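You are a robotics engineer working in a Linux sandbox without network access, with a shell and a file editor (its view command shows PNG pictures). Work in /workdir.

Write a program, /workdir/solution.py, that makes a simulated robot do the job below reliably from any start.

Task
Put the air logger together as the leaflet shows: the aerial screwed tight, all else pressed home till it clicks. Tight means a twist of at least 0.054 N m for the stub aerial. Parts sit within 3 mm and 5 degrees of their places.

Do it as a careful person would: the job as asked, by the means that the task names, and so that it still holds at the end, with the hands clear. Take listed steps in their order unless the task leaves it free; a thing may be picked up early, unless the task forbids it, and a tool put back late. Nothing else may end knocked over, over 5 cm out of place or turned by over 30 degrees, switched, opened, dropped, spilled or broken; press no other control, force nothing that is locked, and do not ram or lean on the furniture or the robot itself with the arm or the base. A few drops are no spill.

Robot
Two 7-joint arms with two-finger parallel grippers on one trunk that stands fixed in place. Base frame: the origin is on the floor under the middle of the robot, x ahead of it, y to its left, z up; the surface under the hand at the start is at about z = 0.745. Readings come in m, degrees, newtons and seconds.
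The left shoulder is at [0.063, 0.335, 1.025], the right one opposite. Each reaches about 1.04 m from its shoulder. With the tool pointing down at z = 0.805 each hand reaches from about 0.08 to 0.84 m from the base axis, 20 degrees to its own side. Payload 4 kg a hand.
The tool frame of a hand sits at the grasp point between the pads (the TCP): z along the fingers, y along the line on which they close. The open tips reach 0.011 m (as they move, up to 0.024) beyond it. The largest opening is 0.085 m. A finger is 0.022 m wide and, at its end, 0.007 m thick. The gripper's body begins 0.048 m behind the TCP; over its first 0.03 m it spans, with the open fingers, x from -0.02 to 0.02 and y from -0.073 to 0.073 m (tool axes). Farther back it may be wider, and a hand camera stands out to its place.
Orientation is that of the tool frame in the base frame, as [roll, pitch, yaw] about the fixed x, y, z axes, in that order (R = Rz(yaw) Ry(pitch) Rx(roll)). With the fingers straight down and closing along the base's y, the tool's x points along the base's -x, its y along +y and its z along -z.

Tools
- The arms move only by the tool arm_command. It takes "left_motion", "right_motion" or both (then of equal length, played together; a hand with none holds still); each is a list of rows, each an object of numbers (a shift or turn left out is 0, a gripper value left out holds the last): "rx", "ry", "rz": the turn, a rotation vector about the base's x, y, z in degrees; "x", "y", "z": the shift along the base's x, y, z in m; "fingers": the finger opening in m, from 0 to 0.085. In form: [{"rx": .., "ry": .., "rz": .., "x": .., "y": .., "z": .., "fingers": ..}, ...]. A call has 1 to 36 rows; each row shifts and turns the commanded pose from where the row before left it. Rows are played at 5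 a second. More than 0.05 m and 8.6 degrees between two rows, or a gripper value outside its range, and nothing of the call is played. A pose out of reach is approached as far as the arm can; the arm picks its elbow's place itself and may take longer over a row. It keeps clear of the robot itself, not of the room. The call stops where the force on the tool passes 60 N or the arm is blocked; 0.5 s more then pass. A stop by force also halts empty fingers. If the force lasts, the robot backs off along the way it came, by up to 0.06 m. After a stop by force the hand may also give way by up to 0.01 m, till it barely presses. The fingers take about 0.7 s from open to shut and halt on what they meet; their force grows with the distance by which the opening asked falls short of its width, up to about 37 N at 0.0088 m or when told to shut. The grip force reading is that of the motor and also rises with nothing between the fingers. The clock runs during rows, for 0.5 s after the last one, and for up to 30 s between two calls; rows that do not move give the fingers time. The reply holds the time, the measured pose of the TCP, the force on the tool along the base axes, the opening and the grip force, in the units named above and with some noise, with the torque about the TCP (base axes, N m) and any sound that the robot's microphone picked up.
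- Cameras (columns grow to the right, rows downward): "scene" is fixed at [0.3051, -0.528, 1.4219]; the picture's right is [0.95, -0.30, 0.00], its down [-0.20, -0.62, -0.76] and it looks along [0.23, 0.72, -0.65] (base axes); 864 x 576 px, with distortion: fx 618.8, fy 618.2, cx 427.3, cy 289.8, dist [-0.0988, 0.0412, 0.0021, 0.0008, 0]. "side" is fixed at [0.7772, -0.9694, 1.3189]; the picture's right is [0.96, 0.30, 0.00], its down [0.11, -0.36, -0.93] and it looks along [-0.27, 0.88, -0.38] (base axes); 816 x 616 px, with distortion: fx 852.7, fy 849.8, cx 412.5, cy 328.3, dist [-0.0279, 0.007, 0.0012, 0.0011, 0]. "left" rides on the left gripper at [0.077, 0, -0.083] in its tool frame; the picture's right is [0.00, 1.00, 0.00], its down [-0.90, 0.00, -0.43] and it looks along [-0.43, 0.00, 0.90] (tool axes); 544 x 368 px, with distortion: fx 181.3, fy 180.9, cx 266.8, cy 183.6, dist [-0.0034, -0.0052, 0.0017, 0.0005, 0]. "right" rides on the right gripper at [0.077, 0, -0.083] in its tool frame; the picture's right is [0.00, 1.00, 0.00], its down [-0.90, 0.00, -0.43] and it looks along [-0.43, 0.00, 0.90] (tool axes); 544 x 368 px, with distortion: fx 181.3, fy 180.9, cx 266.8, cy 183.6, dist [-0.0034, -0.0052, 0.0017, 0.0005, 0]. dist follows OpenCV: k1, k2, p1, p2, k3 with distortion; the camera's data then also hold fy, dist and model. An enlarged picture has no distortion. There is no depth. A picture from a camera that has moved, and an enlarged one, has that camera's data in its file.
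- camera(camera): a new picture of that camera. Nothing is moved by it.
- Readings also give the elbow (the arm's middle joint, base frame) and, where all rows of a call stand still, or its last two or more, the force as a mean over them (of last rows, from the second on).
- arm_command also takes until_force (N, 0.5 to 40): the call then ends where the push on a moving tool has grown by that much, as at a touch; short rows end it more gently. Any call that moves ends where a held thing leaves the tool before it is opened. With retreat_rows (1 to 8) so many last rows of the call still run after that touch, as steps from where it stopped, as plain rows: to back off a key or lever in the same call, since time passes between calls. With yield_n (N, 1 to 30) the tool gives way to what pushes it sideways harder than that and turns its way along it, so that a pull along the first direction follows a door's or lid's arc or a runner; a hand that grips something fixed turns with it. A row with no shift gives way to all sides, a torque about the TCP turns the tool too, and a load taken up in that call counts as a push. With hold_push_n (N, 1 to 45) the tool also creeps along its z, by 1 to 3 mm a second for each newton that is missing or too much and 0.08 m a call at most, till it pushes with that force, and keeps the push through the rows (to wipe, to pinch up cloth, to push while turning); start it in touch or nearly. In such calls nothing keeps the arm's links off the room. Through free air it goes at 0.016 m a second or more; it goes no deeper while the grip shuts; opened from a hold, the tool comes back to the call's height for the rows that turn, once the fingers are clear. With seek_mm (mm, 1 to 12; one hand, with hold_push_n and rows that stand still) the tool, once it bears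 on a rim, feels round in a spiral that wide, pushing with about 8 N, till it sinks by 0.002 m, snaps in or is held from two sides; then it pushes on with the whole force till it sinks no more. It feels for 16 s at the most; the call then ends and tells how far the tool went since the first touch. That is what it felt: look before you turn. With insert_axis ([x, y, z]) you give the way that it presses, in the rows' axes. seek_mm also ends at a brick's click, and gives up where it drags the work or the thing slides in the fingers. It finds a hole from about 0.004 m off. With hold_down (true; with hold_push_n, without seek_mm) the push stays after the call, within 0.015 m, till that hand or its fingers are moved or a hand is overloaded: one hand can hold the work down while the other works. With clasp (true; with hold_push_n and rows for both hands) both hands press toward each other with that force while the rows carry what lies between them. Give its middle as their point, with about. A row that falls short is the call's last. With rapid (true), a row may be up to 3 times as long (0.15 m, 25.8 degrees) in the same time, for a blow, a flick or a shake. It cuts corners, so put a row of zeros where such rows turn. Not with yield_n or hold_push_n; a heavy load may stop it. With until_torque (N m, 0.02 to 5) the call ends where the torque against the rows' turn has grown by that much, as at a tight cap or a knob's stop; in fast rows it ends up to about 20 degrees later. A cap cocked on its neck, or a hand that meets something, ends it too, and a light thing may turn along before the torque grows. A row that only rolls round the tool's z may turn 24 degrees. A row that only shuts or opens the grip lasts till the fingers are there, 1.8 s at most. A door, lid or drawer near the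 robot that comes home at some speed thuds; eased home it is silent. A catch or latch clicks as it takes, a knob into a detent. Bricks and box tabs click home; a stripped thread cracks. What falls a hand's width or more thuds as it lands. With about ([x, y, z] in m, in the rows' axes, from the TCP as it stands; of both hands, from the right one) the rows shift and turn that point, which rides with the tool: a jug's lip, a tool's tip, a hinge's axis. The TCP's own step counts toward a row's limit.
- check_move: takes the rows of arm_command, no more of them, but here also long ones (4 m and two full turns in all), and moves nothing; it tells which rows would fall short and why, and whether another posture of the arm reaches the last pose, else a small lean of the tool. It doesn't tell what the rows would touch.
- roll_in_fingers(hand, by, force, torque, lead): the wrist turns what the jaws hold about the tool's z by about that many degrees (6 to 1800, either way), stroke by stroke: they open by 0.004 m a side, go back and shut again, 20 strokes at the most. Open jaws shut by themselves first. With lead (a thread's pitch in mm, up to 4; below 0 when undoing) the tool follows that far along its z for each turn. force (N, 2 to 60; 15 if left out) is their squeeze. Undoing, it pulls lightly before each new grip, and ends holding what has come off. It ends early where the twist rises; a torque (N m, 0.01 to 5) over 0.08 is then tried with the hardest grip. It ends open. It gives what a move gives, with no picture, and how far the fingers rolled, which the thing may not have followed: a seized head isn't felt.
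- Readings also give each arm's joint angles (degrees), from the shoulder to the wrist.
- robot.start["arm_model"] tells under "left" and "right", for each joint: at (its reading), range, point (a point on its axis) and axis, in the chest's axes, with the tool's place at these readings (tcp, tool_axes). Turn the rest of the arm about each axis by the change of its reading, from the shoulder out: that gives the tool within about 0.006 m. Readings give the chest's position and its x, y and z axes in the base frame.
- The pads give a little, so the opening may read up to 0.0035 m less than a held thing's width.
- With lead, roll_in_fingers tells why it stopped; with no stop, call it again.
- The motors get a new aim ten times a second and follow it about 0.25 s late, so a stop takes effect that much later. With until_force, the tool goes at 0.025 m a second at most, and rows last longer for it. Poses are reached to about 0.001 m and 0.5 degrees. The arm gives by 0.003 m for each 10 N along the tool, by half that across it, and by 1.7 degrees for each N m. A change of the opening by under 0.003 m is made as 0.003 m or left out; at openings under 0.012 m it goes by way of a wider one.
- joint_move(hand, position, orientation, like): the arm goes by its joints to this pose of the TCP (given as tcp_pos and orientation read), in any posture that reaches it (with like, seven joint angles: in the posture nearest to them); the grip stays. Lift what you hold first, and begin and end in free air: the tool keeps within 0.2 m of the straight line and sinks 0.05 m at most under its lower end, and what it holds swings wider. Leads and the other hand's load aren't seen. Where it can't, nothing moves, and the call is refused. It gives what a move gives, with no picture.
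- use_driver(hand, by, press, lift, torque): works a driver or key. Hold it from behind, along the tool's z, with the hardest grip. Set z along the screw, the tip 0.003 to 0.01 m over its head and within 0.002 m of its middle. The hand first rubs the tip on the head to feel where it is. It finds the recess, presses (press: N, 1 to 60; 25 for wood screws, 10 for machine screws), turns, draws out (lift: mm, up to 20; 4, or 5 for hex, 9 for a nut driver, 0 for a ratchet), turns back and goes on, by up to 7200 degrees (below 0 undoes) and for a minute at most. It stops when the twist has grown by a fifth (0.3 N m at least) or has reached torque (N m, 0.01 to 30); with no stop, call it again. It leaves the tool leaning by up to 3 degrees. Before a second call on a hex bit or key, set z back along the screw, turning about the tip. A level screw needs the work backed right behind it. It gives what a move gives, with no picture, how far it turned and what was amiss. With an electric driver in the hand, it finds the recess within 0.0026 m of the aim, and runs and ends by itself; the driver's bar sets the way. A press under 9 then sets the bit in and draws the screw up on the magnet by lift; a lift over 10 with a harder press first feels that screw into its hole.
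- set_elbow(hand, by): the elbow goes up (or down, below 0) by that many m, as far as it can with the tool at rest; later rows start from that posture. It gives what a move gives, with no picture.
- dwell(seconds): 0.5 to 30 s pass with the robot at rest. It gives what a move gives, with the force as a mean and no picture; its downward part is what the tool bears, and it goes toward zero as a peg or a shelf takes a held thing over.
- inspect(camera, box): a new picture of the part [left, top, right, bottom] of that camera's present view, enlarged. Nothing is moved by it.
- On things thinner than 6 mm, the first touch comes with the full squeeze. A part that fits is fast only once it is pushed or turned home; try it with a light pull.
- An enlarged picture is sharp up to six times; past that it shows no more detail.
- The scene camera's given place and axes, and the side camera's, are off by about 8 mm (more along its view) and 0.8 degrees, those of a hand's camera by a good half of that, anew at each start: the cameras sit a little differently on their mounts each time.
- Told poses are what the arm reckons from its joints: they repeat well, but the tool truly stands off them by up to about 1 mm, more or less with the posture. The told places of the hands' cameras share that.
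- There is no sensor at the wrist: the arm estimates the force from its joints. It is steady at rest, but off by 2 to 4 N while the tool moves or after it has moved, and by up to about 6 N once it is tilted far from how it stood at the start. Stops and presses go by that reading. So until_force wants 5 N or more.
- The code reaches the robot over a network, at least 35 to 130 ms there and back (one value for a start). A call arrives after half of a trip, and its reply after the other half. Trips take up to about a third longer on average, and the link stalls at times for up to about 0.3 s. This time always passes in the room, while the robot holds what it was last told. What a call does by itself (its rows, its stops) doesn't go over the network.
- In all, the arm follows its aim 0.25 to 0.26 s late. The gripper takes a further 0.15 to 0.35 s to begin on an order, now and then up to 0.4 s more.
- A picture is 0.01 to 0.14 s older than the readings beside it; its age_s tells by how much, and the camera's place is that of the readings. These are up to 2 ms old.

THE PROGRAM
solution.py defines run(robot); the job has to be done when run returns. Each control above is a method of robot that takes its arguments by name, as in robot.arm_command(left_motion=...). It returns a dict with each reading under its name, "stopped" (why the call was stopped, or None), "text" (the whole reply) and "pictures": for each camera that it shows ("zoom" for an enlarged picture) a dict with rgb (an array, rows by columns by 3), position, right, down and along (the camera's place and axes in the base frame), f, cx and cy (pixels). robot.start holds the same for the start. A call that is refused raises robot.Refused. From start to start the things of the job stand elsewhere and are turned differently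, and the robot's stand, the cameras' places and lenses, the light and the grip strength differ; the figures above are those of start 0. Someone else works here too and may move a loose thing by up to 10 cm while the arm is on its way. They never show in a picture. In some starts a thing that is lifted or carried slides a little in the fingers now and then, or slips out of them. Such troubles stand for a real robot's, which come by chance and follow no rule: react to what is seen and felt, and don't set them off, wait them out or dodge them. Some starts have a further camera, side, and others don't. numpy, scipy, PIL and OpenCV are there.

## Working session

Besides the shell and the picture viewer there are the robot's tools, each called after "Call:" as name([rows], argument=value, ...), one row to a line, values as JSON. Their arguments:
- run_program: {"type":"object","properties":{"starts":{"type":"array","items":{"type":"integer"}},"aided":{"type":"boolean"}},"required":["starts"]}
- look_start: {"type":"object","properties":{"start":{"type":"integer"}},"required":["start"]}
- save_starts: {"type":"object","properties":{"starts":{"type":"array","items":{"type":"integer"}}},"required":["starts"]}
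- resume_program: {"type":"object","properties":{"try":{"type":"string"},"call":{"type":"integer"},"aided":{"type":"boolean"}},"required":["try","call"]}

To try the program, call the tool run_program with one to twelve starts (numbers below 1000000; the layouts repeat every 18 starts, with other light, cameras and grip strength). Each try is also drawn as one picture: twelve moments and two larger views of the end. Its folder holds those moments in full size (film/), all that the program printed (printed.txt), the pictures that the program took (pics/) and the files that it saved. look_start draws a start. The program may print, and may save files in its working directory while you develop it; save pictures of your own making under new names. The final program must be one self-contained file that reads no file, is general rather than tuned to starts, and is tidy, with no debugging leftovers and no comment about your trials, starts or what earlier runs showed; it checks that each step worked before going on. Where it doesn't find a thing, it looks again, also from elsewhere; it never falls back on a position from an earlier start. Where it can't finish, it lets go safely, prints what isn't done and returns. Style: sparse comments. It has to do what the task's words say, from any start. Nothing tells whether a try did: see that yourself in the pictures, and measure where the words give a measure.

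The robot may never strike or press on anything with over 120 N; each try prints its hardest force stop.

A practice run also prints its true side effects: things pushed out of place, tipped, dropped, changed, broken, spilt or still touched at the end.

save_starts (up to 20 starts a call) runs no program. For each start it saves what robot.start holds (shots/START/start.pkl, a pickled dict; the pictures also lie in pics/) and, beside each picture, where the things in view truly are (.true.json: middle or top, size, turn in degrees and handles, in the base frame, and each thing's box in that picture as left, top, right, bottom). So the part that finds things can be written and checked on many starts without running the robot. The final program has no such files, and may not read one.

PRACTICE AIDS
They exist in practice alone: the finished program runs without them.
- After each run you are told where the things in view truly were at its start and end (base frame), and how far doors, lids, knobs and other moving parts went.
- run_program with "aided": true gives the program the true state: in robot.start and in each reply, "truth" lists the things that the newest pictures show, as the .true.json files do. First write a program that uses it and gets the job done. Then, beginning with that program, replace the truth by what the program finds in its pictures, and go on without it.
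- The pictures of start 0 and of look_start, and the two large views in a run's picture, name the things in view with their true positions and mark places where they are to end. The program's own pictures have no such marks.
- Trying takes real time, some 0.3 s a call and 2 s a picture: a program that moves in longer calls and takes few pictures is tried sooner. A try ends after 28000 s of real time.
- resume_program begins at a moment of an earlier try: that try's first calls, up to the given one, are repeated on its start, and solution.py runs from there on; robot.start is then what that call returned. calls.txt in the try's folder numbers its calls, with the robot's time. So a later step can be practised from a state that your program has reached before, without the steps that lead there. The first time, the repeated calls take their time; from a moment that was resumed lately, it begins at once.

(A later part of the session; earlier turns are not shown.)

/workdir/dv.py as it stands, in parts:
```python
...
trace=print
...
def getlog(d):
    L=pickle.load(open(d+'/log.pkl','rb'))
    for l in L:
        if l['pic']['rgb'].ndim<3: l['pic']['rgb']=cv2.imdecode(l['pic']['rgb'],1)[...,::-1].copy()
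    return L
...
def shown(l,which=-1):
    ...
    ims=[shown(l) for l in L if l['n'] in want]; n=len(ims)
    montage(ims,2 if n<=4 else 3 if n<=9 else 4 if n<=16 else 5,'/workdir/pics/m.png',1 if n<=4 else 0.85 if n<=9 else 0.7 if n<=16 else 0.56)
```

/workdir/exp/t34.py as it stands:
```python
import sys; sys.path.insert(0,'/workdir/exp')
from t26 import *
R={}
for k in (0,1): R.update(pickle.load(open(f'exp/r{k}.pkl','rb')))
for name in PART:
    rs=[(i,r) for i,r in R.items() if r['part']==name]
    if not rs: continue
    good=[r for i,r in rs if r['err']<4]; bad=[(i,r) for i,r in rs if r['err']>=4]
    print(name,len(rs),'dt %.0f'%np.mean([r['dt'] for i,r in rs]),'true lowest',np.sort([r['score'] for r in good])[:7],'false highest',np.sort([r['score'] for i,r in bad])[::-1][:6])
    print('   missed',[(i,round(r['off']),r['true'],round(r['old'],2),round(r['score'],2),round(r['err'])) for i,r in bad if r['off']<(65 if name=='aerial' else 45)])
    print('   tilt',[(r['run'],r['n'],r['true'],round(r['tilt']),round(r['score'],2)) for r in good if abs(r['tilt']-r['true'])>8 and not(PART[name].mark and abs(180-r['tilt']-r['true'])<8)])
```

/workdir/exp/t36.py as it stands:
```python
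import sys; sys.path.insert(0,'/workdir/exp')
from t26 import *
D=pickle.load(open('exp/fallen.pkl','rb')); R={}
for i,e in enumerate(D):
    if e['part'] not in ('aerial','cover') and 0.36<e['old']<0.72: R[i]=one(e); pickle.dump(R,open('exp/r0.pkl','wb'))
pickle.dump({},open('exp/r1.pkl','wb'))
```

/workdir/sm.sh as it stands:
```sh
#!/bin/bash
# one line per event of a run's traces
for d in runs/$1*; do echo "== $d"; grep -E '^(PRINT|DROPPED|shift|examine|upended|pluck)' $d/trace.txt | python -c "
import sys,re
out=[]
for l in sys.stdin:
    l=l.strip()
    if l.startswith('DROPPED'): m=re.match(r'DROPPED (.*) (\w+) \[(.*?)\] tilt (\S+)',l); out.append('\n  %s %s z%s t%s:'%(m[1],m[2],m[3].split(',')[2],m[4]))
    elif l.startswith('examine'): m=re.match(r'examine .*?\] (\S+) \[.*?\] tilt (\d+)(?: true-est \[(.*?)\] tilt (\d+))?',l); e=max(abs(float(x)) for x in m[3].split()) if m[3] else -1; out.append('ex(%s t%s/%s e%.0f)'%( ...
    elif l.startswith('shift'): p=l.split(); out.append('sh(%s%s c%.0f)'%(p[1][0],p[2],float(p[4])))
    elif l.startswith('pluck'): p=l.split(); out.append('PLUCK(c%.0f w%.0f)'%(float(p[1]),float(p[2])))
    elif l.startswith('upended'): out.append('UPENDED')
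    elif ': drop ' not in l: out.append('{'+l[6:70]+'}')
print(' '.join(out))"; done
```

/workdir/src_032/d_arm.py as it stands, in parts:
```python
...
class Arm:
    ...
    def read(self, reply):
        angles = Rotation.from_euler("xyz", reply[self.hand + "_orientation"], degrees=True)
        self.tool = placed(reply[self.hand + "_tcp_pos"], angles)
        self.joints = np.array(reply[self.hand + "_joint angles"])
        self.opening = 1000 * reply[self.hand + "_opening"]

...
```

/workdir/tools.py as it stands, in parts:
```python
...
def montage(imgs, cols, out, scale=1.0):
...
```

```bash
cd /workdir; ./sm.sh 033 | cut -c1-500; python exp/t34.py; pgrep -f t36.py
```

```text
== runs/033_start10

  battery base z 0.764 t8: ex(1.0 t9/8 e1) sh(l0 c6) 
  dust sensor base z 0.763 t9: ex(0.84 t9/9 e1) PLUCK(c21 w39) ex(0.87 t179/0 e0) UPENDED 
  display base z 0.767 t15: ex(0.93 t15/15 e0) PLUCK(c24 w32) ex(0.88 t0/0 e0) 
  gas sensor base z 0.764 t23: ex(0.83 t23/23 e0) PLUCK(c73 w22) ex(0.91 t0/0 e0) 
  cover base z 0.759 t180: ex(0.25 t176/180 e85) ex(0.95 t180/180 e1) PLUCK(c30 w60) ex(0.96 t180/180 e0) sh(r140 c5) {REFUSED joint_move it found no way there; nothing moved right [ } sh(r35 c15) 
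  inlet cap base z 0.785 t24: ex(0.83 t24/24 e0) sh(l20 c40) 
  menu knob base z 0.79 t90: ex(0.95 t89/90 e0) sh(l90 c31) sh(l50 c2) 
  aerial base z 0.751 t93: ex(0.73 t93/93 e1) PLUCK(c32 w64) {aerial: the grip missed} ex(0.77 t93/93 e0) sh(l90 c27) sh(l50 c2) {LEFT []} {real 2810 cpu 435 pictures 251}
== runs/033_start1008

  battery base z 0.764 t7: ex(0.95 t7/7 e1) PLUCK(c21 w43) ex(0.97 t2/0 e0) {battery: the base is not where it was} {battery: it slipped out of the fingers} ex(0.93 t1/0 e1) sh(l20 c50) 
  dust sensor base z 0.764 t10: ex(0.91 t10/10 e1) sh(l0 c13) 
  display base z 0.767 t11: ex(0.83 t11/11 e1) sh(l0 c11) 
  gas sensor base z 0.764 t26: ex(0.87 t27/26 e1) PLUCK(c81 w23) ex(0.85 t1/0 e0) 
  cover roll z 0.759 t0: ex(0.14 t2/0 e49) ex(0.88 t1/0 e0) 
  inlet cap base z 0.786 t54: ex(0.85 t54/54 e1) PLUCK(c23 w30) ex(0.87 t1/0 e1) 
  menu knob base z 0.79 t90: ex(0.93 t90/90 e1) sh(l90 c32) sh(l50 c2) {menu knob: it slipped out of the fingers} ex(0.97 t89/90 e2) sh(l90 c4) sh(l50 c4) 
  aerial base z 0.785 t105: ex(0.89 t105/105 e1) PLUCK(c78 w23) ex(0.9 t93/93 e1) sh(l50 c17) {REFUSED joint_move it found no way there; nothing moved left [0.} {REFUSED joint_move it found no way there; nothing moved left [0.} {REFUSED joint_move it found no way there; nothing moved left [0.} {REFUSED joint_move it found no way there; nothing moved left [0.} {REFUSED joint_move it found no way there; nothing moved left [0.} {REFUSED joint_move it found no way there; nothing moved left [0.} {aer
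== runs/033_start14
sh(l20 c5) {battery: it slipped out of the fingers} ex(0.38 t176/0 e9) ex(0.98 t4/0 e2) 
  battery base z 0.763 t6: ex(0.89 t6/6 e1) sh(l0 c1) 
  dust sensor base z 0.765 t0: ex(0.83 t0/0 e0) PLUCK(c18 w37) ex(0.99 t0/0 e1) 
  display base z 0.767 t14: ex(0.95 t13/14 e1) sh(l0 c10) 
  gas sensor base z 0.764 t67: ex(0.79 t68/67 e1) PLUCK(c53 w23) ex(0.87 t92/91 e1) sh(l90 c3) sh(l50 c34) {REFUSED joint_move it found no way there; nothing moved left [0.} 
  cover base z 0.774 t33: ex(0.58 t32/33 e1) ex(0.91 t32/33 e1) sh(l0 c1) 
  inlet cap base z 0.785 t24: ex(0.89 t25/24 e1) sh(l20 c38) {inlet cap: it slipped out of the fingers} ex(0.83 t179/180 e1) sh(l140 c2) {inlet cap: it slipped out of the fingers} ex(0.93 t0/0 e1) 
  menu knob base z 0.79 t90: ex(0.95 t91/90 e1) PLUCK(c21 w23) ex(0.98 t90/90 e1) sh(l90 c3) sh(l50 c2) 
  aerial base z 0.774 t135: ex(0.71 t136/135 e0) {aerial: it slipped out of the fingers} ex(0.72 t127/126 e1) {aerial: the aerial is not where it was} ex(0.79 t126/126 e1) sh(l-90 c4) sh(l50 c38) {LEFT []} {real 3044 cpu 481 pictures 281}
== runs/033_start17

  battery base z 0.763 t6: ex(0.96 t6/6 e1) PLUCK(c22 w44) {battery: it slipped out of the fingers} ex(0.99 t15/17 e1) sh(l0 c3) sh(l20 c5) {REFUSED joint_move it found no way there; nothing moved left [0.} 
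  dust sensor base z 0.763 t7: ex(0.91 t7/7 e1) sh(l0 c6) 
  display base z 0.767 t10: ex(0.95 t10/10 e1) PLUCK(c17 w30) ex(0.95 t2/0 e1) {gas sensor: it slipped out of the fingers} ex(0.94 t0/0 e1) 
  gas sensor base z 0.764 t20: ex(0.82 t20/20 e1) sh(l0 c125) 
  cover base z 0.759 t180: ex(0.21 t6/180 e60) ex(0.98 t180/180 e1) sh(l180 c1) sh(l140 c2) {cover: it slipped out of the fingers} ex(0.63 t180/180 e8) ex(0.99 t180/180 e1) sh(l140 c7) sh(l35 c3) 
  inlet cap base z 0.788 t0: ex(0.84 t0/0 e1) sh(l0 c6) 
  menu knob base z 0.79 t90: ex(0.89 t89/90 e1) PLUCK(c22 w21) ex(0.89 t90/90 e1) sh(r90 c3) {menu knob: it slipped out of the fingers} ex(0.87 t89/90 e1) UPENDED sh(r90 c3) sh(r50 c9) {REFUSED joint_move it found no way there; nothing moved right [ } {REFUSED joint_move it found no way there; nothing moved right [ } {REFUSED joint_move it found no way there; nothing moved right [ } {REFUSED joint_move it found no way there; nothing moved right [ } {REFUSED joint_move it found no way there; noth
  aerial base z 0.751 t93: ex(0.37 t90/93 e55) ex(0.35 t90/93 e187) {REFUSED joint_move it found no way there; nothing moved right [0} {REFUSED joint_move it found no way there; nothing moved right [0} {REFUSED joint_move it found no way there; nothing moved right [0} {REFUSED joint_move it found no way there; nothing moved right [0} {REFUSED joint_move it found no way there; nothing moved right [0} {REFUSED joint_move it found no way there; nothing moved right [0} ex(0.85 t93/93 e1) sh(r50 c5) 
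== runs/033_start3
{battery: it slipped out of the fingers} ex(0.98 t1/0 e0) 
  battery base z 0.764 t8: ex(0.91 t8/8 e1) sh(l0 c4) 
  dust sensor base z 0.763 t8: ex(0.86 t172/8 e0) UPENDED sh(l0 c7) 
  display base z 0.768 t0: ex(0.91 t0/0 e0) PLUCK(c13 w27) ex(0.95 t0/0 e1) 
  gas sensor base z 0.764 t21: ex(0.84 t20/21 e0) sh(l0 c132) 
  cover base z 0.759 t180: ex(0.29 t4/180 e65) ex(0.99 t180/180 e0) sh(r140 c58) sh(r50 c23) 
  inlet cap base z 0.788 t0: ex(0.81 t1/0 e0) sh(l0 c9) 
  menu knob base z 0.792 t45: ex(0.96 t44/45 e0) PLUCK(c10 w21) ex(0.99 t0/0 e0) 
  aerial base z 0.751 t93: ex(0.35 t91/93 e118) ex(0.78 t93/93 e0) PLUCK(c7 w15) ex(0.84 t93/93 e0) sh(l90 c5) sh(l50 c2) {LEFT []} {real 2676 cpu 436 pictures 251}
== runs/033_start7

  battery base z 0.764 t8: ex(0.95 t8/8 e1) sh(l0 c3) 
  dust sensor base z 0.765 t0: ex(0.99 t1/0 e1) PLUCK(c18 w36) ex(0.92 t178/0 e0) UPENDED 
  display base z 0.767 t13: ex(0.94 t12/13 e0) PLUCK(c27 w33) ex(0.95 t0/0 e0) 
  gas sensor base z 0.764 t66: ex(0.71 t71/66 e1) PLUCK(c57 w23) ex(0.74 t95/91 e1) sh(l50 c2) 
  cover base z 0.777 t46: ex(0.98 t46/46 e1) PLUCK(c170 w70) {cover: no hand can get at it} ex(0.97 t46/46 e1) PLUCK(c171 w70) {cover: no hand can get at it} ex(0.98 t46/46 e1) PLUCK(c171 w70) {cover: no hand can get at it} ex(0.98 t46/46 e1) PLUCK(c171 w70) {cover: no hand can get at it} ex(0.98 t46/46 e1) PLUCK(c170 w70) ex(0.98 t27/27 e0) {cover: the hand's camera could not be calibrated} {cover: not found: base} {LEFT ['cover', 'inlet cap', 'menu knob', 'aerial']} {real 2422 cpu 665 pictures
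battery 3 dt 11 true lowest [0.81] false highest [0.42 0.35]
   missed []
   tilt []
dust sensor 1 dt 8 true lowest [0.98] false highest []
   missed []
   tilt []
display 4 dt 14 true lowest [0.86 0.88] false highest [0.44 0.39]
   missed []
   tilt []
gas sensor 23 dt 13 true lowest [0.44 0.63 0.68 0.72 0.76 0.77 0.82] false highest [0.52 0.51 0.51 0.45 0.43 0.42]
   missed []
   tilt [('032_start1008', 338, 91, 101, 0.44)]
inlet cap 16 dt 14 true lowest [0.67 0.73 0.74 0.78 0.8  0.8  0.8 ] false highest [0.24]
   missed []
   tilt []
menu knob 3 dt 6 true lowest [0.65 0.85 0.96] false highest []
   missed []
   tilt []
```

```bash
cd /workdir; awk '/^pluck 1[67]/{n++} n>=5' runs/033_start7/trace.txt | cut -c1-190 | head -50; python - <<'E'
from dv import *
L=[l for l in getlog('runs/033_start7')]
import re
t=open('runs/033_start7/trace.txt').read()
i=t.index('DROPPED cover'); n0=int(re.findall(r'\[(\d+)\] \d+s',t[:i])[-1])
j=[m.start() for m in re.finditer(r'\npluck 1[67]',t)][4]; n1=int(re.findall(r'\[(\d+)\] \d+s',t[:j])[-1])
a=[l for l in L if l['n']>n0 and 'examine' in l['who']][:3]+[l for l in L if l['n']>n1+1][:9]
montage([shown(l) for l in a],3,'/workdir/pics/m.png',0.85)
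E
```

```text
pluck 169.7404188720099 69.55822016792158
  [451] 1096s reach_for/travel l [624.5 338.8 876. ] [180.0, -0.1, -40.0] o=84.5 F=[-0.4, -0.7, -0.9]  q=[  9  44  19  76 -15  63  52]  
recheck cover 1.0 [627.68 348.01 766.47  45.7   -9.07 -20.42] [-0.42 -0.19  0.  ] true-est [ 1.11 -0.62  0.87] tilt 46
  [453] 1097s pick/reach_for l [623.9 338.3 835.4] [180.0, -0.1, -40.0] o=84.5 F=[-0.3, 0.1, -1.2]    
recheck cover 0.89 [627.57 348.1  766.47  45.7   -9.07 -20.42] [-0.14  0.03  0.  ] true-est [ 1.22 -0.71  0.87] tilt 46
  [455] 1100s pick/reach_for l [624.  338.9 775.4] [180.0, -0.1, -40.0] o=84.5 F=[0.9, -0.4, -0.3] {'until_force': 12}   
  [456] 1102s reach_for/fingers l [625.7 339.  781.4] [-179.8, -0.4, -39.2] o=68.4 F=[0.7, 0.5, 6.3]    {'heard': 'pop'}
grip 0.44 [-0.19 -4.9  -2.79 -0.11 -3.02 -3.49] true-est [1.57 0.92 1.86] tilt 41
  [458] 1104s pluck/pick l [623.7 338.7 795.9] [179.9, 0.0, -40.1] o=64.9 F=[0.3, -1.9, -2.2]    
put_down 0.0 [480.   -40.   766.47  44.66  15.18  36.24] 166
  [459] 1109s carry/rise l [623.4 338.5 837.9] [179.9, 0.0, -40.1] o=64.5 F=[0.9, -0.6, -3.3]    
carry 0 2
  [460] 1115s carry/travel l [485.7 -46.9 838. ] [180.0, -0.5, 24.3] o=64.0 F=[0.8, -0.3, -4.1]  q=[ 52  47  20  77 -16  59 -54]  
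  [461] 1116s pluck/put_down l [485.3 -46.7 793.6] [180.0, -0.5, 24.4] o=64.0 F=[-0.2, -1.9, -3.0]    
regauge (0.1, [0.0, 0.06, 0.0, -0.0]) (0.13, [0.0, -0.04, 2.65, -0.0]) (0.24, [-1.79, 0.04, -0.48, -5.68]) (0.1, [0.0, 0.06, 0.0, -0.0]) true-est [-3.6   0.31 -0.34] tilt 40
  [463] 1118s pluck/put_down l [485.6 -46.4 789.2] [180.0, -0.5, 24.4] o=64.0 F=[-0.4, -2.2, -0.9]    
  [464] 1120s release/lower l [486.3 -46.9 783.9] [-180.0, -0.1, 24.6] o=63.6 F=[-0.2, -1.9, -0.1] {'until_force': 5}  STOP stopped in row 6 (left hand): the force on the tool changed by as 
  [465] 1120s put_down/release l [486.5 -47.2 784. ] [-180.0, -0.1, 24.6] o=63.6 F=[-0.8, -2.2, -0.5]    
  [466] 1122s let_go/fingers l [486.6 -47.3 784.3] [-180.0, -0.1, 24.6] o=78.1 F=[-0.3, -1.6, 1.6]    
  [467] 1124s release/let_go l [486.1 -47.  844.8] [-180.0, -0.1, 24.6] o=78.1 F=[1.9, -2.2, -0.3]    
  [468] 1125s examine/rise l [486.2 -47.2 894.6] [-180.0, -0.1, 24.6] o=78.1 F=[1.1, 0.2, -2.1]    
  [469] 1134s examine/travel l [453.8 -61.7 909.6] [-179.9, -0.1, -156.8] o=78.1 F=[0.6, -0.4, 0.0]  q=[ 53  40  15  75 -11  66 120]  
  [471] 1140s examine/travel l [512.3 -71.7 910. ] [179.8, 0.0, -42.0] o=78.1 F=[-0.2, -0.1, 1.0]  q=[ 50  47  20  62 -16  74  10]  
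  [473] 1147s examine/travel l [496.2 -14.6 909.8] [179.9, 0.1, 72.9] o=78.1 F=[0.8, -0.8, -0.6]  q=[  49   40   20   75  -14   67 -101]  
fallen (0.97, 27) (0.97, 27) (0.97, 28) (0.97, 27) (0.65, 18) (0.65, 18) (0.3, 170) (0.29, 167)
examine cover [486.23 -47.98] 0.98 [477.68 -41.29 761.38  26.2    9.3   29.99] tilt 27 true-est [-0.37 -0.41  0.2 ] tilt 27
  [475] 1183s use/travel l [ 239.8  390.  1059.6] [-179.9, 0.1, 0.3] o=78.1 F=[1.8, -1.3, -0.5]  q=[ 11 -18  20 118   6  80   6]  
  [476] 1190s calibrate/travel r [485.9 186.7 959.6] [-179.9, 0.0, -69.1] o=85.1 F=[-1.1, 0.6, -1.0]  q=[  55   58   19   30  -16   94 -115]  
calib view 0.0 [606.41 368.55 760.     0.     0.   -21.97]
  [478] 1196s calibrate/travel r [499.3 202.2 890.1] [-180.0, -0.1, 10.6] o=85.1 F=[-2.1, 0.4, -0.7]  q=[ 54  63  17  30 -15  88 -35]  
calib view 0.0 [614.41 360.06 725.    -0.    -0.   -21.97]
  [480] 1202s calibrate/travel r [486.  186.1 960.3] [179.9, 0.0, 90.8] o=85.1 F=[-0.8, 1.0, -0.7]  q=[ 54  58  17  29 -14  94  45]  
calib view 0.0 [610.91 374.55 740.     0.     0.   -25.97]
  [482] 1208s calibrate/travel r [499.  202.5 890.3] [-179.9, 0.1, 170.9] o=85.1 F=[-0.7, 0.0, -1.6]  q=[ 55  64  20  30 -18  88 126]  
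calib view 0.0 [654.41 362.55 750.     0.     0.   -25.97]
  [484] 1210s calibrate/rise r [499.2 202.4 894.6] [-179.9, 0.1, 170.9] o=85.1 F=[-2.1, 0.5, -2.0]    
  [485] 1223s calibrate/travel r [486.4 186.1 960.6] [-179.8, 0.1, -69.4] o=85.1 F=[-0.9, 0.5, -0.9]  q=[  55   58   21   30  -17   94 -114]  
calib view 0.0 [647.78 371.8  750.02  -0.    -0.   -21.96]
  [487] 1229s calibrate/travel r [499.1 202.1 890.2] [180.0, 0.2, 10.7] o=85.1 F=[-1.1, -1.5, -0.9]  q=[ 54  64  17  29 -15  88 -35]  
calib view 0.0 [612.41 353.55 725.     0.     0.   -23.97]
  [489] 1235s calibrate/travel r [486.  186.  959.6] [-180.0, 0.0, 90.6] o=85.1 F=[0.5, 0.4, -0.8]  q=[ 54  58  17  30 -14  94  44]  
calib view 0.0 [621.41 367.05 740.     0.     0.   -21.97]
  [491] 1241s calibrate/travel r [499.6 202.2 889.9] [-179.8, 0.0, 170.8] o=85.1 F=[-1.9, 0.3, -0.8]  q=[ 55  64  20  29 -17  89 125]  
calib view 0.01 [643.41 342.33 725.06   0.04   0.11 -27.05]
  [493] 1243s calibrate/rise r [499.6 202.1 895.2] [-179.9, 0.1, 170.7] o=85.1 F=[-1.7, 1.5, -2.1]    
  [494] 1256s calibrate/travel r [486.5 186.  960. ] [179.8, 0.1, -69.3] o=85.1 F=[-1.3, -0.6, -0.4]  q=[  55   58   22   29  -18   95 -114]  
calib view 0.0 [606.41 367.05 760.     0.     0.   -21.97]
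  [496] 1262s calibrate/travel r [499.5 201.9 889.7] [-180.0, 0.0, 10.7] o=85.1 F=[-2.6, -0.1, 0.5]  q=[ 54  63  18  30 -16  88 -35]  
calib view 0.0 [617.69 344.55 750.    -0.    -0.   -23.97]
  [498] 1269s calibrate/travel r [486.3 185.9 960.2] [179.9, -0.2, 90.9] o=85.1 F=[-1.0, -0.5, -1.0]  q=[ 54  57  17  30 -14  94  45]  
```

View /workdir/pics/m.png

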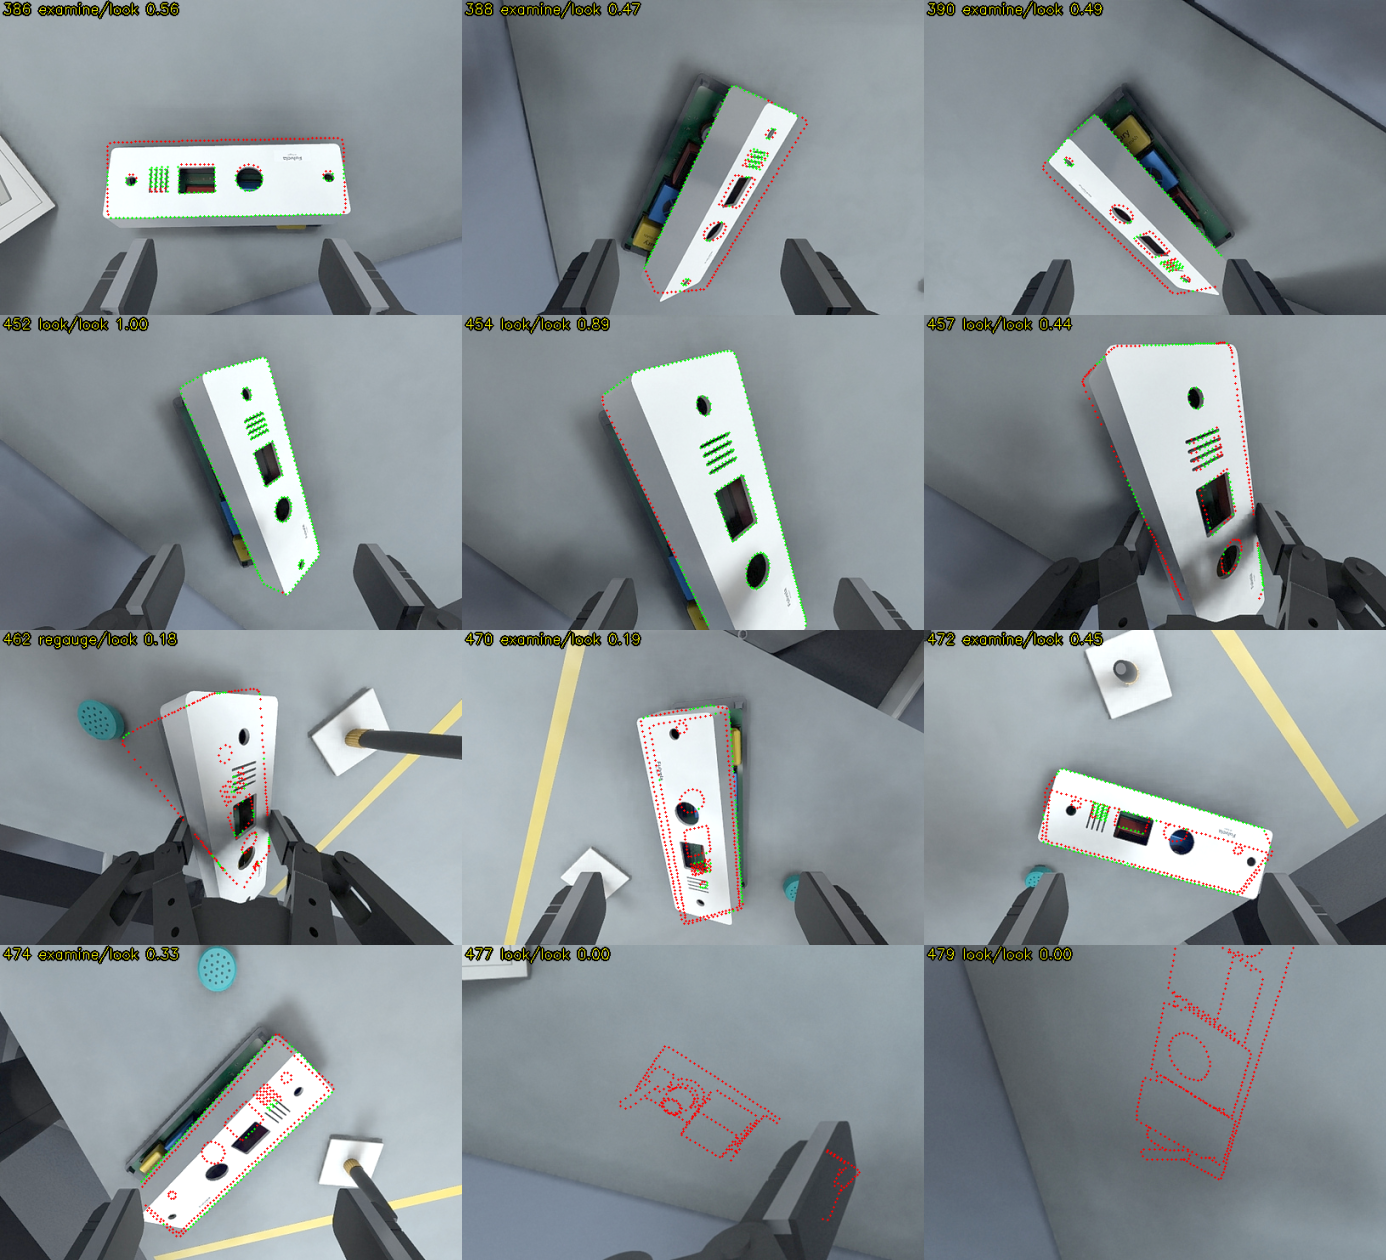

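```bash
cd /workdir; for s in 1008 17; do echo "== $s"; grep -a -n -B4 -A3 'REFUSED' runs/033_start$s/trace.txt | grep -a -v -E '^[0-9]+-(carry|regauge|--)' | cut -c1-185 | tail -n +1 | head -75; done
```

```text
== 1008
796-shift left 50 180 16.86307871651008 aerial
797-put_down 0.0 [360.   0. 745.   0.   0.  30.] 71
798-  [713] 1549s carry/rise l [364.3  34.6 829.6] [180.0, 43.5, 97.2] o=12.0 F=[1.8, -0.4, 1.0]    
800:PRINT REFUSED joint_move it found no way there; nothing moved left [0.38 0.01 0.83] [ 180.  -50. -150.]
801-put_down 3.0 [420.   0. 745.   0.   0.  30.] 71
803:PRINT REFUSED joint_move it found no way there; nothing moved left [0.44 0.01 0.83] [ 180.  -50. -150.]
804-put_down 0.0 [360.   0. 745.   0.   0.  30.] 71
806:PRINT REFUSED joint_move it found no way there; nothing moved left [0.38 0.01 0.83] [ 180.  -50. -150.]
807-put_down 3.0 [420.   0. 745.   0.   0.  30.] 71
809:PRINT REFUSED joint_move it found no way there; nothing moved left [0.44 0.01 0.83] [ 180.  -50. -150.]
810-put_down 0.0 [360.   0. 745.   0.   0.  30.] 71
812:PRINT REFUSED joint_move it found no way there; nothing moved left [0.38 0.01 0.83] [ 180.  -50. -150.]
813-put_down 3.0 [420.   0. 745.   0.   0.  30.] 71
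815:PRINT REFUSED joint_move it found no way there; nothing moved left [0.44 0.01 0.83] [ 180.  -50. -150.]
816-  [714] 1557s release/lower l [364.5  34.2 772.4] [180.0, 43.5, 97.2] o=12.0 F=[2.5, -0.5, 2.5] {'until_force': 5}  STOP stopped in row 31 (left hand): the force on the tool changed
817-  [715] 1558s put_down/release l [364.5  34.1 772.4] [180.0, 43.5, 97.2] o=12.0 F=[2.6, -0.7, 1.9]    
818-  [716] 1559s let_go/fingers l [364.5  34.1 772.4] [180.0, 43.5, 97.2] o=26.0 F=[2.5, -1.0, 1.6]    
== 17
150-put_down 0.0 [ 260.   20.  745.   -0.   -0. -150.] 119
151-  [136] 279s carry/rise l [310.1 251.5 831.3] [179.9, -19.9, -128.7] o=36.0 F=[0.6, -0.9, -2.9]    
153-  [137] 281s carry/travel l [310.4 252.  935.2] [179.9, -20.0, -128.7] o=36.0 F=[1.8, 0.9, -3.6]  q=[ 14  12  18 121 -20  63 144]  
154:PRINT REFUSED joint_move it found no way there; nothing moved left [0.26 0.01 0.83] [-180.  -20.  120.]
155-put_down 0.0 [260.  20. 745.   0.   0. -90.] 119
157-  [138] 284s carry/travel l [268.3  19.5 831.2] [-179.6, -20.2, 179.9] o=36.0 F=[1.8, -0.2, -2.6]  q=[ 55  36  16 106 -27  58 158]  
--
794-shift right 50 180 9.009552971061247 menu knob
795-put_down 0.0 [260.   0. 745.   0.   0. -30.] 56
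796-  [703] 1500s carry/rise r [271.9 -21.2 829.4] [-179.9, 40.1, -59.8] o=19.6 F=[-0.6, -0.7, -3.4]    
798:PRINT REFUSED joint_move it found no way there; nothing moved right [ 0.27 -0.01  0.83] [176. -50. 153.]
799-put_down 1.0 [300.   0. 745.   0.   0.   0.] 56
801:PRINT REFUSED joint_move it found no way there; nothing moved right [ 0.32 -0.    0.83] [ 176.  -50. -177.]
802-put_down 2.0 [260. -40. 745.   0.   0.   0.] 56
804:PRINT REFUSED joint_move it found no way there; nothing moved right [ 0.28 -0.04  0.83] [ 176.  -50. -177.]
805-put_down 3.0 [340.   0. 745.   0.   0. -60.] 56
807:PRINT REFUSED joint_move it found no way there; nothing moved right [ 0.35 -0.02  0.83] [176. -50. 123.]
808-put_down 1.0 [300.   0. 745.   0.   0.   0.] 56
810:PRINT REFUSED joint_move it found no way there; nothing moved right [ 0.32 -0.    0.83] [ 176.  -50. -177.]
811-put_down 2.0 [260. -40. 745.   0.   0.   0.] 56
813:PRINT REFUSED joint_move it found no way there; nothing moved right [ 0.28 -0.04  0.83] [ 176.  -50. -177.]
814-  [704] 1508s release/lower r [271.9 -21.  772.4] [-179.9, 40.1, -59.8] o=19.6 F=[-0.5, -1.9, -0.3] {'until_force': 5}  STOP stopped in row 30 (right hand): the force on the tool ch
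815-  [705] 1509s put_down/release r [271.1 -21.5 772.3] [-179.9, 40.1, -59.8] o=19.6 F=[-0.3, -0.8, -2.0]    
816-  [706] 1510s let_go/fingers r [271.1 -21.5 772.3] [-179.9, 40.1, -59.8] o=33.5 F=[-0.4, -0.8, -1.8]    
--
836-shift right 50 180 8.945200063654104 menu knob
837-put_down 1.0 [300.   0. 745.   0.   0.   0.] 48
838-  [724] 1556s carry/rise r [270.4 -22.5 828.9] [-180.0, 40.7, -59.6] o=19.2 F=[-0.4, -1.2, -3.4]    
840:PRINT REFUSED joint_move it found no way there; nothing moved right [ 0.32 -0.    0.83] [ 172.  -50. -174.]
841-put_down 2.0 [260. -40. 745.   0.   0.   0.] 48
843:PRINT REFUSED joint_move it found no way there; nothing moved right [ 0.28 -0.04  0.83] [ 172.  -50. -174.]
844-put_down 127.0 [280. -80. 745.   0.   0. -30.] 48
846:PRINT REFUSED joint_move it found no way there; nothing moved right [ 0.29 -0.09  0.83] [172. -50. 156.]
847-put_down 127.15583361994302 [280. -80. 745.   0.   0.  90.] 48
849-  [725] 1559s carry/travel r [270.2 -22.6 934.9] [179.8, 40.8, -59.7] o=19.2 F=[-1.4, -0.7, -4.1]  q=[ 39  21  20 122 -55  63 -41]  
--
927-  [801] 1726s examine/travel r [372.7 151.5 910.1] [180.0, 0.2, 57.5] o=67.7 F=[0.9, -1.8, -0.6]  q=[ 67  43  20  70 -15  70  11]  
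928-  [803] 1733s examine/travel r [319.3 126.8 909.8] [179.8, 0.0, 172.3] o=67.7 F=[-0.2, -1.6, -0.7]  q=[ 70  36  16  82 -10  63 120]  
929-fallen (0.34, 90) (0.34, 90) (0.33, 90) (0.33, 90) (0.33, 91) (0.33, 91) (0.32, 91) (0.32, 90)
930-examine aerial [354. 122.] 0.35 [ 386.62  157.09  780.67 -111.38  -32.7   112.45] tilt 90 true-est [187.21 -45.87 -29.46] tilt 93
931:PRINT REFUSED joint_move it found no way there; nothing moved right [0.22 0.32 0.91] [180.   0. -36.]
932:PRINT REFUSED joint_move it found no way there; nothing moved right [0.19 0.34 0.91] [180.   0.  79.]
933:PRINT REFUSED joint_move it found no way there; nothing moved right [0.16 0.33 0.91] [-180.    0. -166.]
934-  [805] 1774s charts/travel r [ 323.4  248.1 1039.9] [-179.8, 0.0, -24.7] o=67.7 F=[-0.9, -1.4, -1.2]  q=[ 71  51  22  30 -17 101 -85]  
935-  [807] 1776s charts/travel r [ 449.   172.6 1039.9] [179.8, 0.2, -25.1] o=67.7 F=[-3.4, 0.1, -0.3]  q=[ 57  51  21  28 -17 102 -72]  
936-  [809] 1778s charts/travel r [ 525.6   22.  1040.4] [-179.8, -0.1, -25.1] o=68.0 F=[0.5, 0.5, 0.0]  q=[ 46  40  21  51 -14  91 -54]  
--
940-  [815] 1785s discover_perched/travel r [ 335.1   22.7 1040.4] [179.9, 0.0, -25.0] o=67.7 F=[1.7, -0.2, -0.7]  q=[ 66  20  21  84  -7  77 -70]  
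941-perched 0.12 [-1.13 -0.55 -0.    0.    0.   -0.43]
942-  [817] 1788s discover_perched/travel r [ 324.4  247.7 1039.1] [-179.9, 0.1, -25.0] o=67.7 F=[0.4, -2.7, 0.3]  q=[ 69  51  17  29 -14 101 -86]  
943-perched 0.0 [ 0.  0.  0.  0. -0.  0.]
944:PRINT REFUSED joint_move it found no way there; nothing moved right [0.21 0.34 0.91] [180.   0. -35.]
945:PRINT REFUSED joint_move it found no way there; nothing moved right [0.19 0.34 0.91] [180.   0.  80.]
946:PRINT REFUSED joint_move it found no way there; nothing moved right [0.15 0.35 0.91] [-180.    0. -165.]
947-  [819] 1791s examine/travel r [546.1  90.7 910.1] [180.0, -0.2, -70.9] o=67.7 F=[-0.9, -0.5, -0.8]  q=[  48   53   20   49  -16   80 -104]  
948-  [821] 1797s examine/travel r [556.7 146.9 910. ] [180.0, 0.1, 44.0] o=67.7 F=[-1.0, -0.4, -0.8]  q=[ 48  63  18  27 -16  91   5]  
949-  [823] 1804s examine/travel r [501.3 136.7 909.8] [179.8, 0.1, 159.2] o=67.7 F=[1.6, -1.3, 0.0]  q=[ 54  53  21  50 -17  80 121]  
```

```bash
cd /workdir && ls && wc -l src/*.py && cat build.py && cat ed.py
```

```text
build.py
dev.py
dv.py
ed.py
exp
layouts.txt
pics
runs
shots
sm.sh
solution.py
src
src_020
src_024
src_027
src_028
src_029
src_031
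src_032
start0
tools.py
  250 src/a_shapes.py
  125 src/b_models.py
  189 src/c_fit.py
  288 src/d_arm.py
  195 src/e_find.py
  260 src/f_bench.py
  366 src/g_hands.py
  297 src/h_job.py
 1970 total
import sys,glob
parts=sorted(glob.glob('/workdir/src/[a-z]_*.py'))
src=''.join(open(p).read().rstrip('\n')+'\n\n\n' for p in parts).rstrip('\n')+'\n'
for a in sys.argv[1:]:
    if a.endswith('.py'): src+='\n'+open(a).read()
if 'final' not in sys.argv: src+=open('/workdir/dev.py').read()
open('/workdir/solution.py','w').write(src); compile(src,'solution.py','exec'); print(len(src.splitlines()),'lines')
def sub(f,a,b,n=1):
    s=open('/workdir/src/'+f).read(); assert s.count(a)==n,(f,a,s.count(a)); open('/workdir/src/'+f,'w').write(s.replace(a,b))
def between(f,a,b,new):
    s=open('/workdir/src/'+f).read(); i=s.index(a); j=s.index(b,i) if b else len(s); open('/workdir/src/'+f,'w').write(s[:i]+new+s[j:])
```

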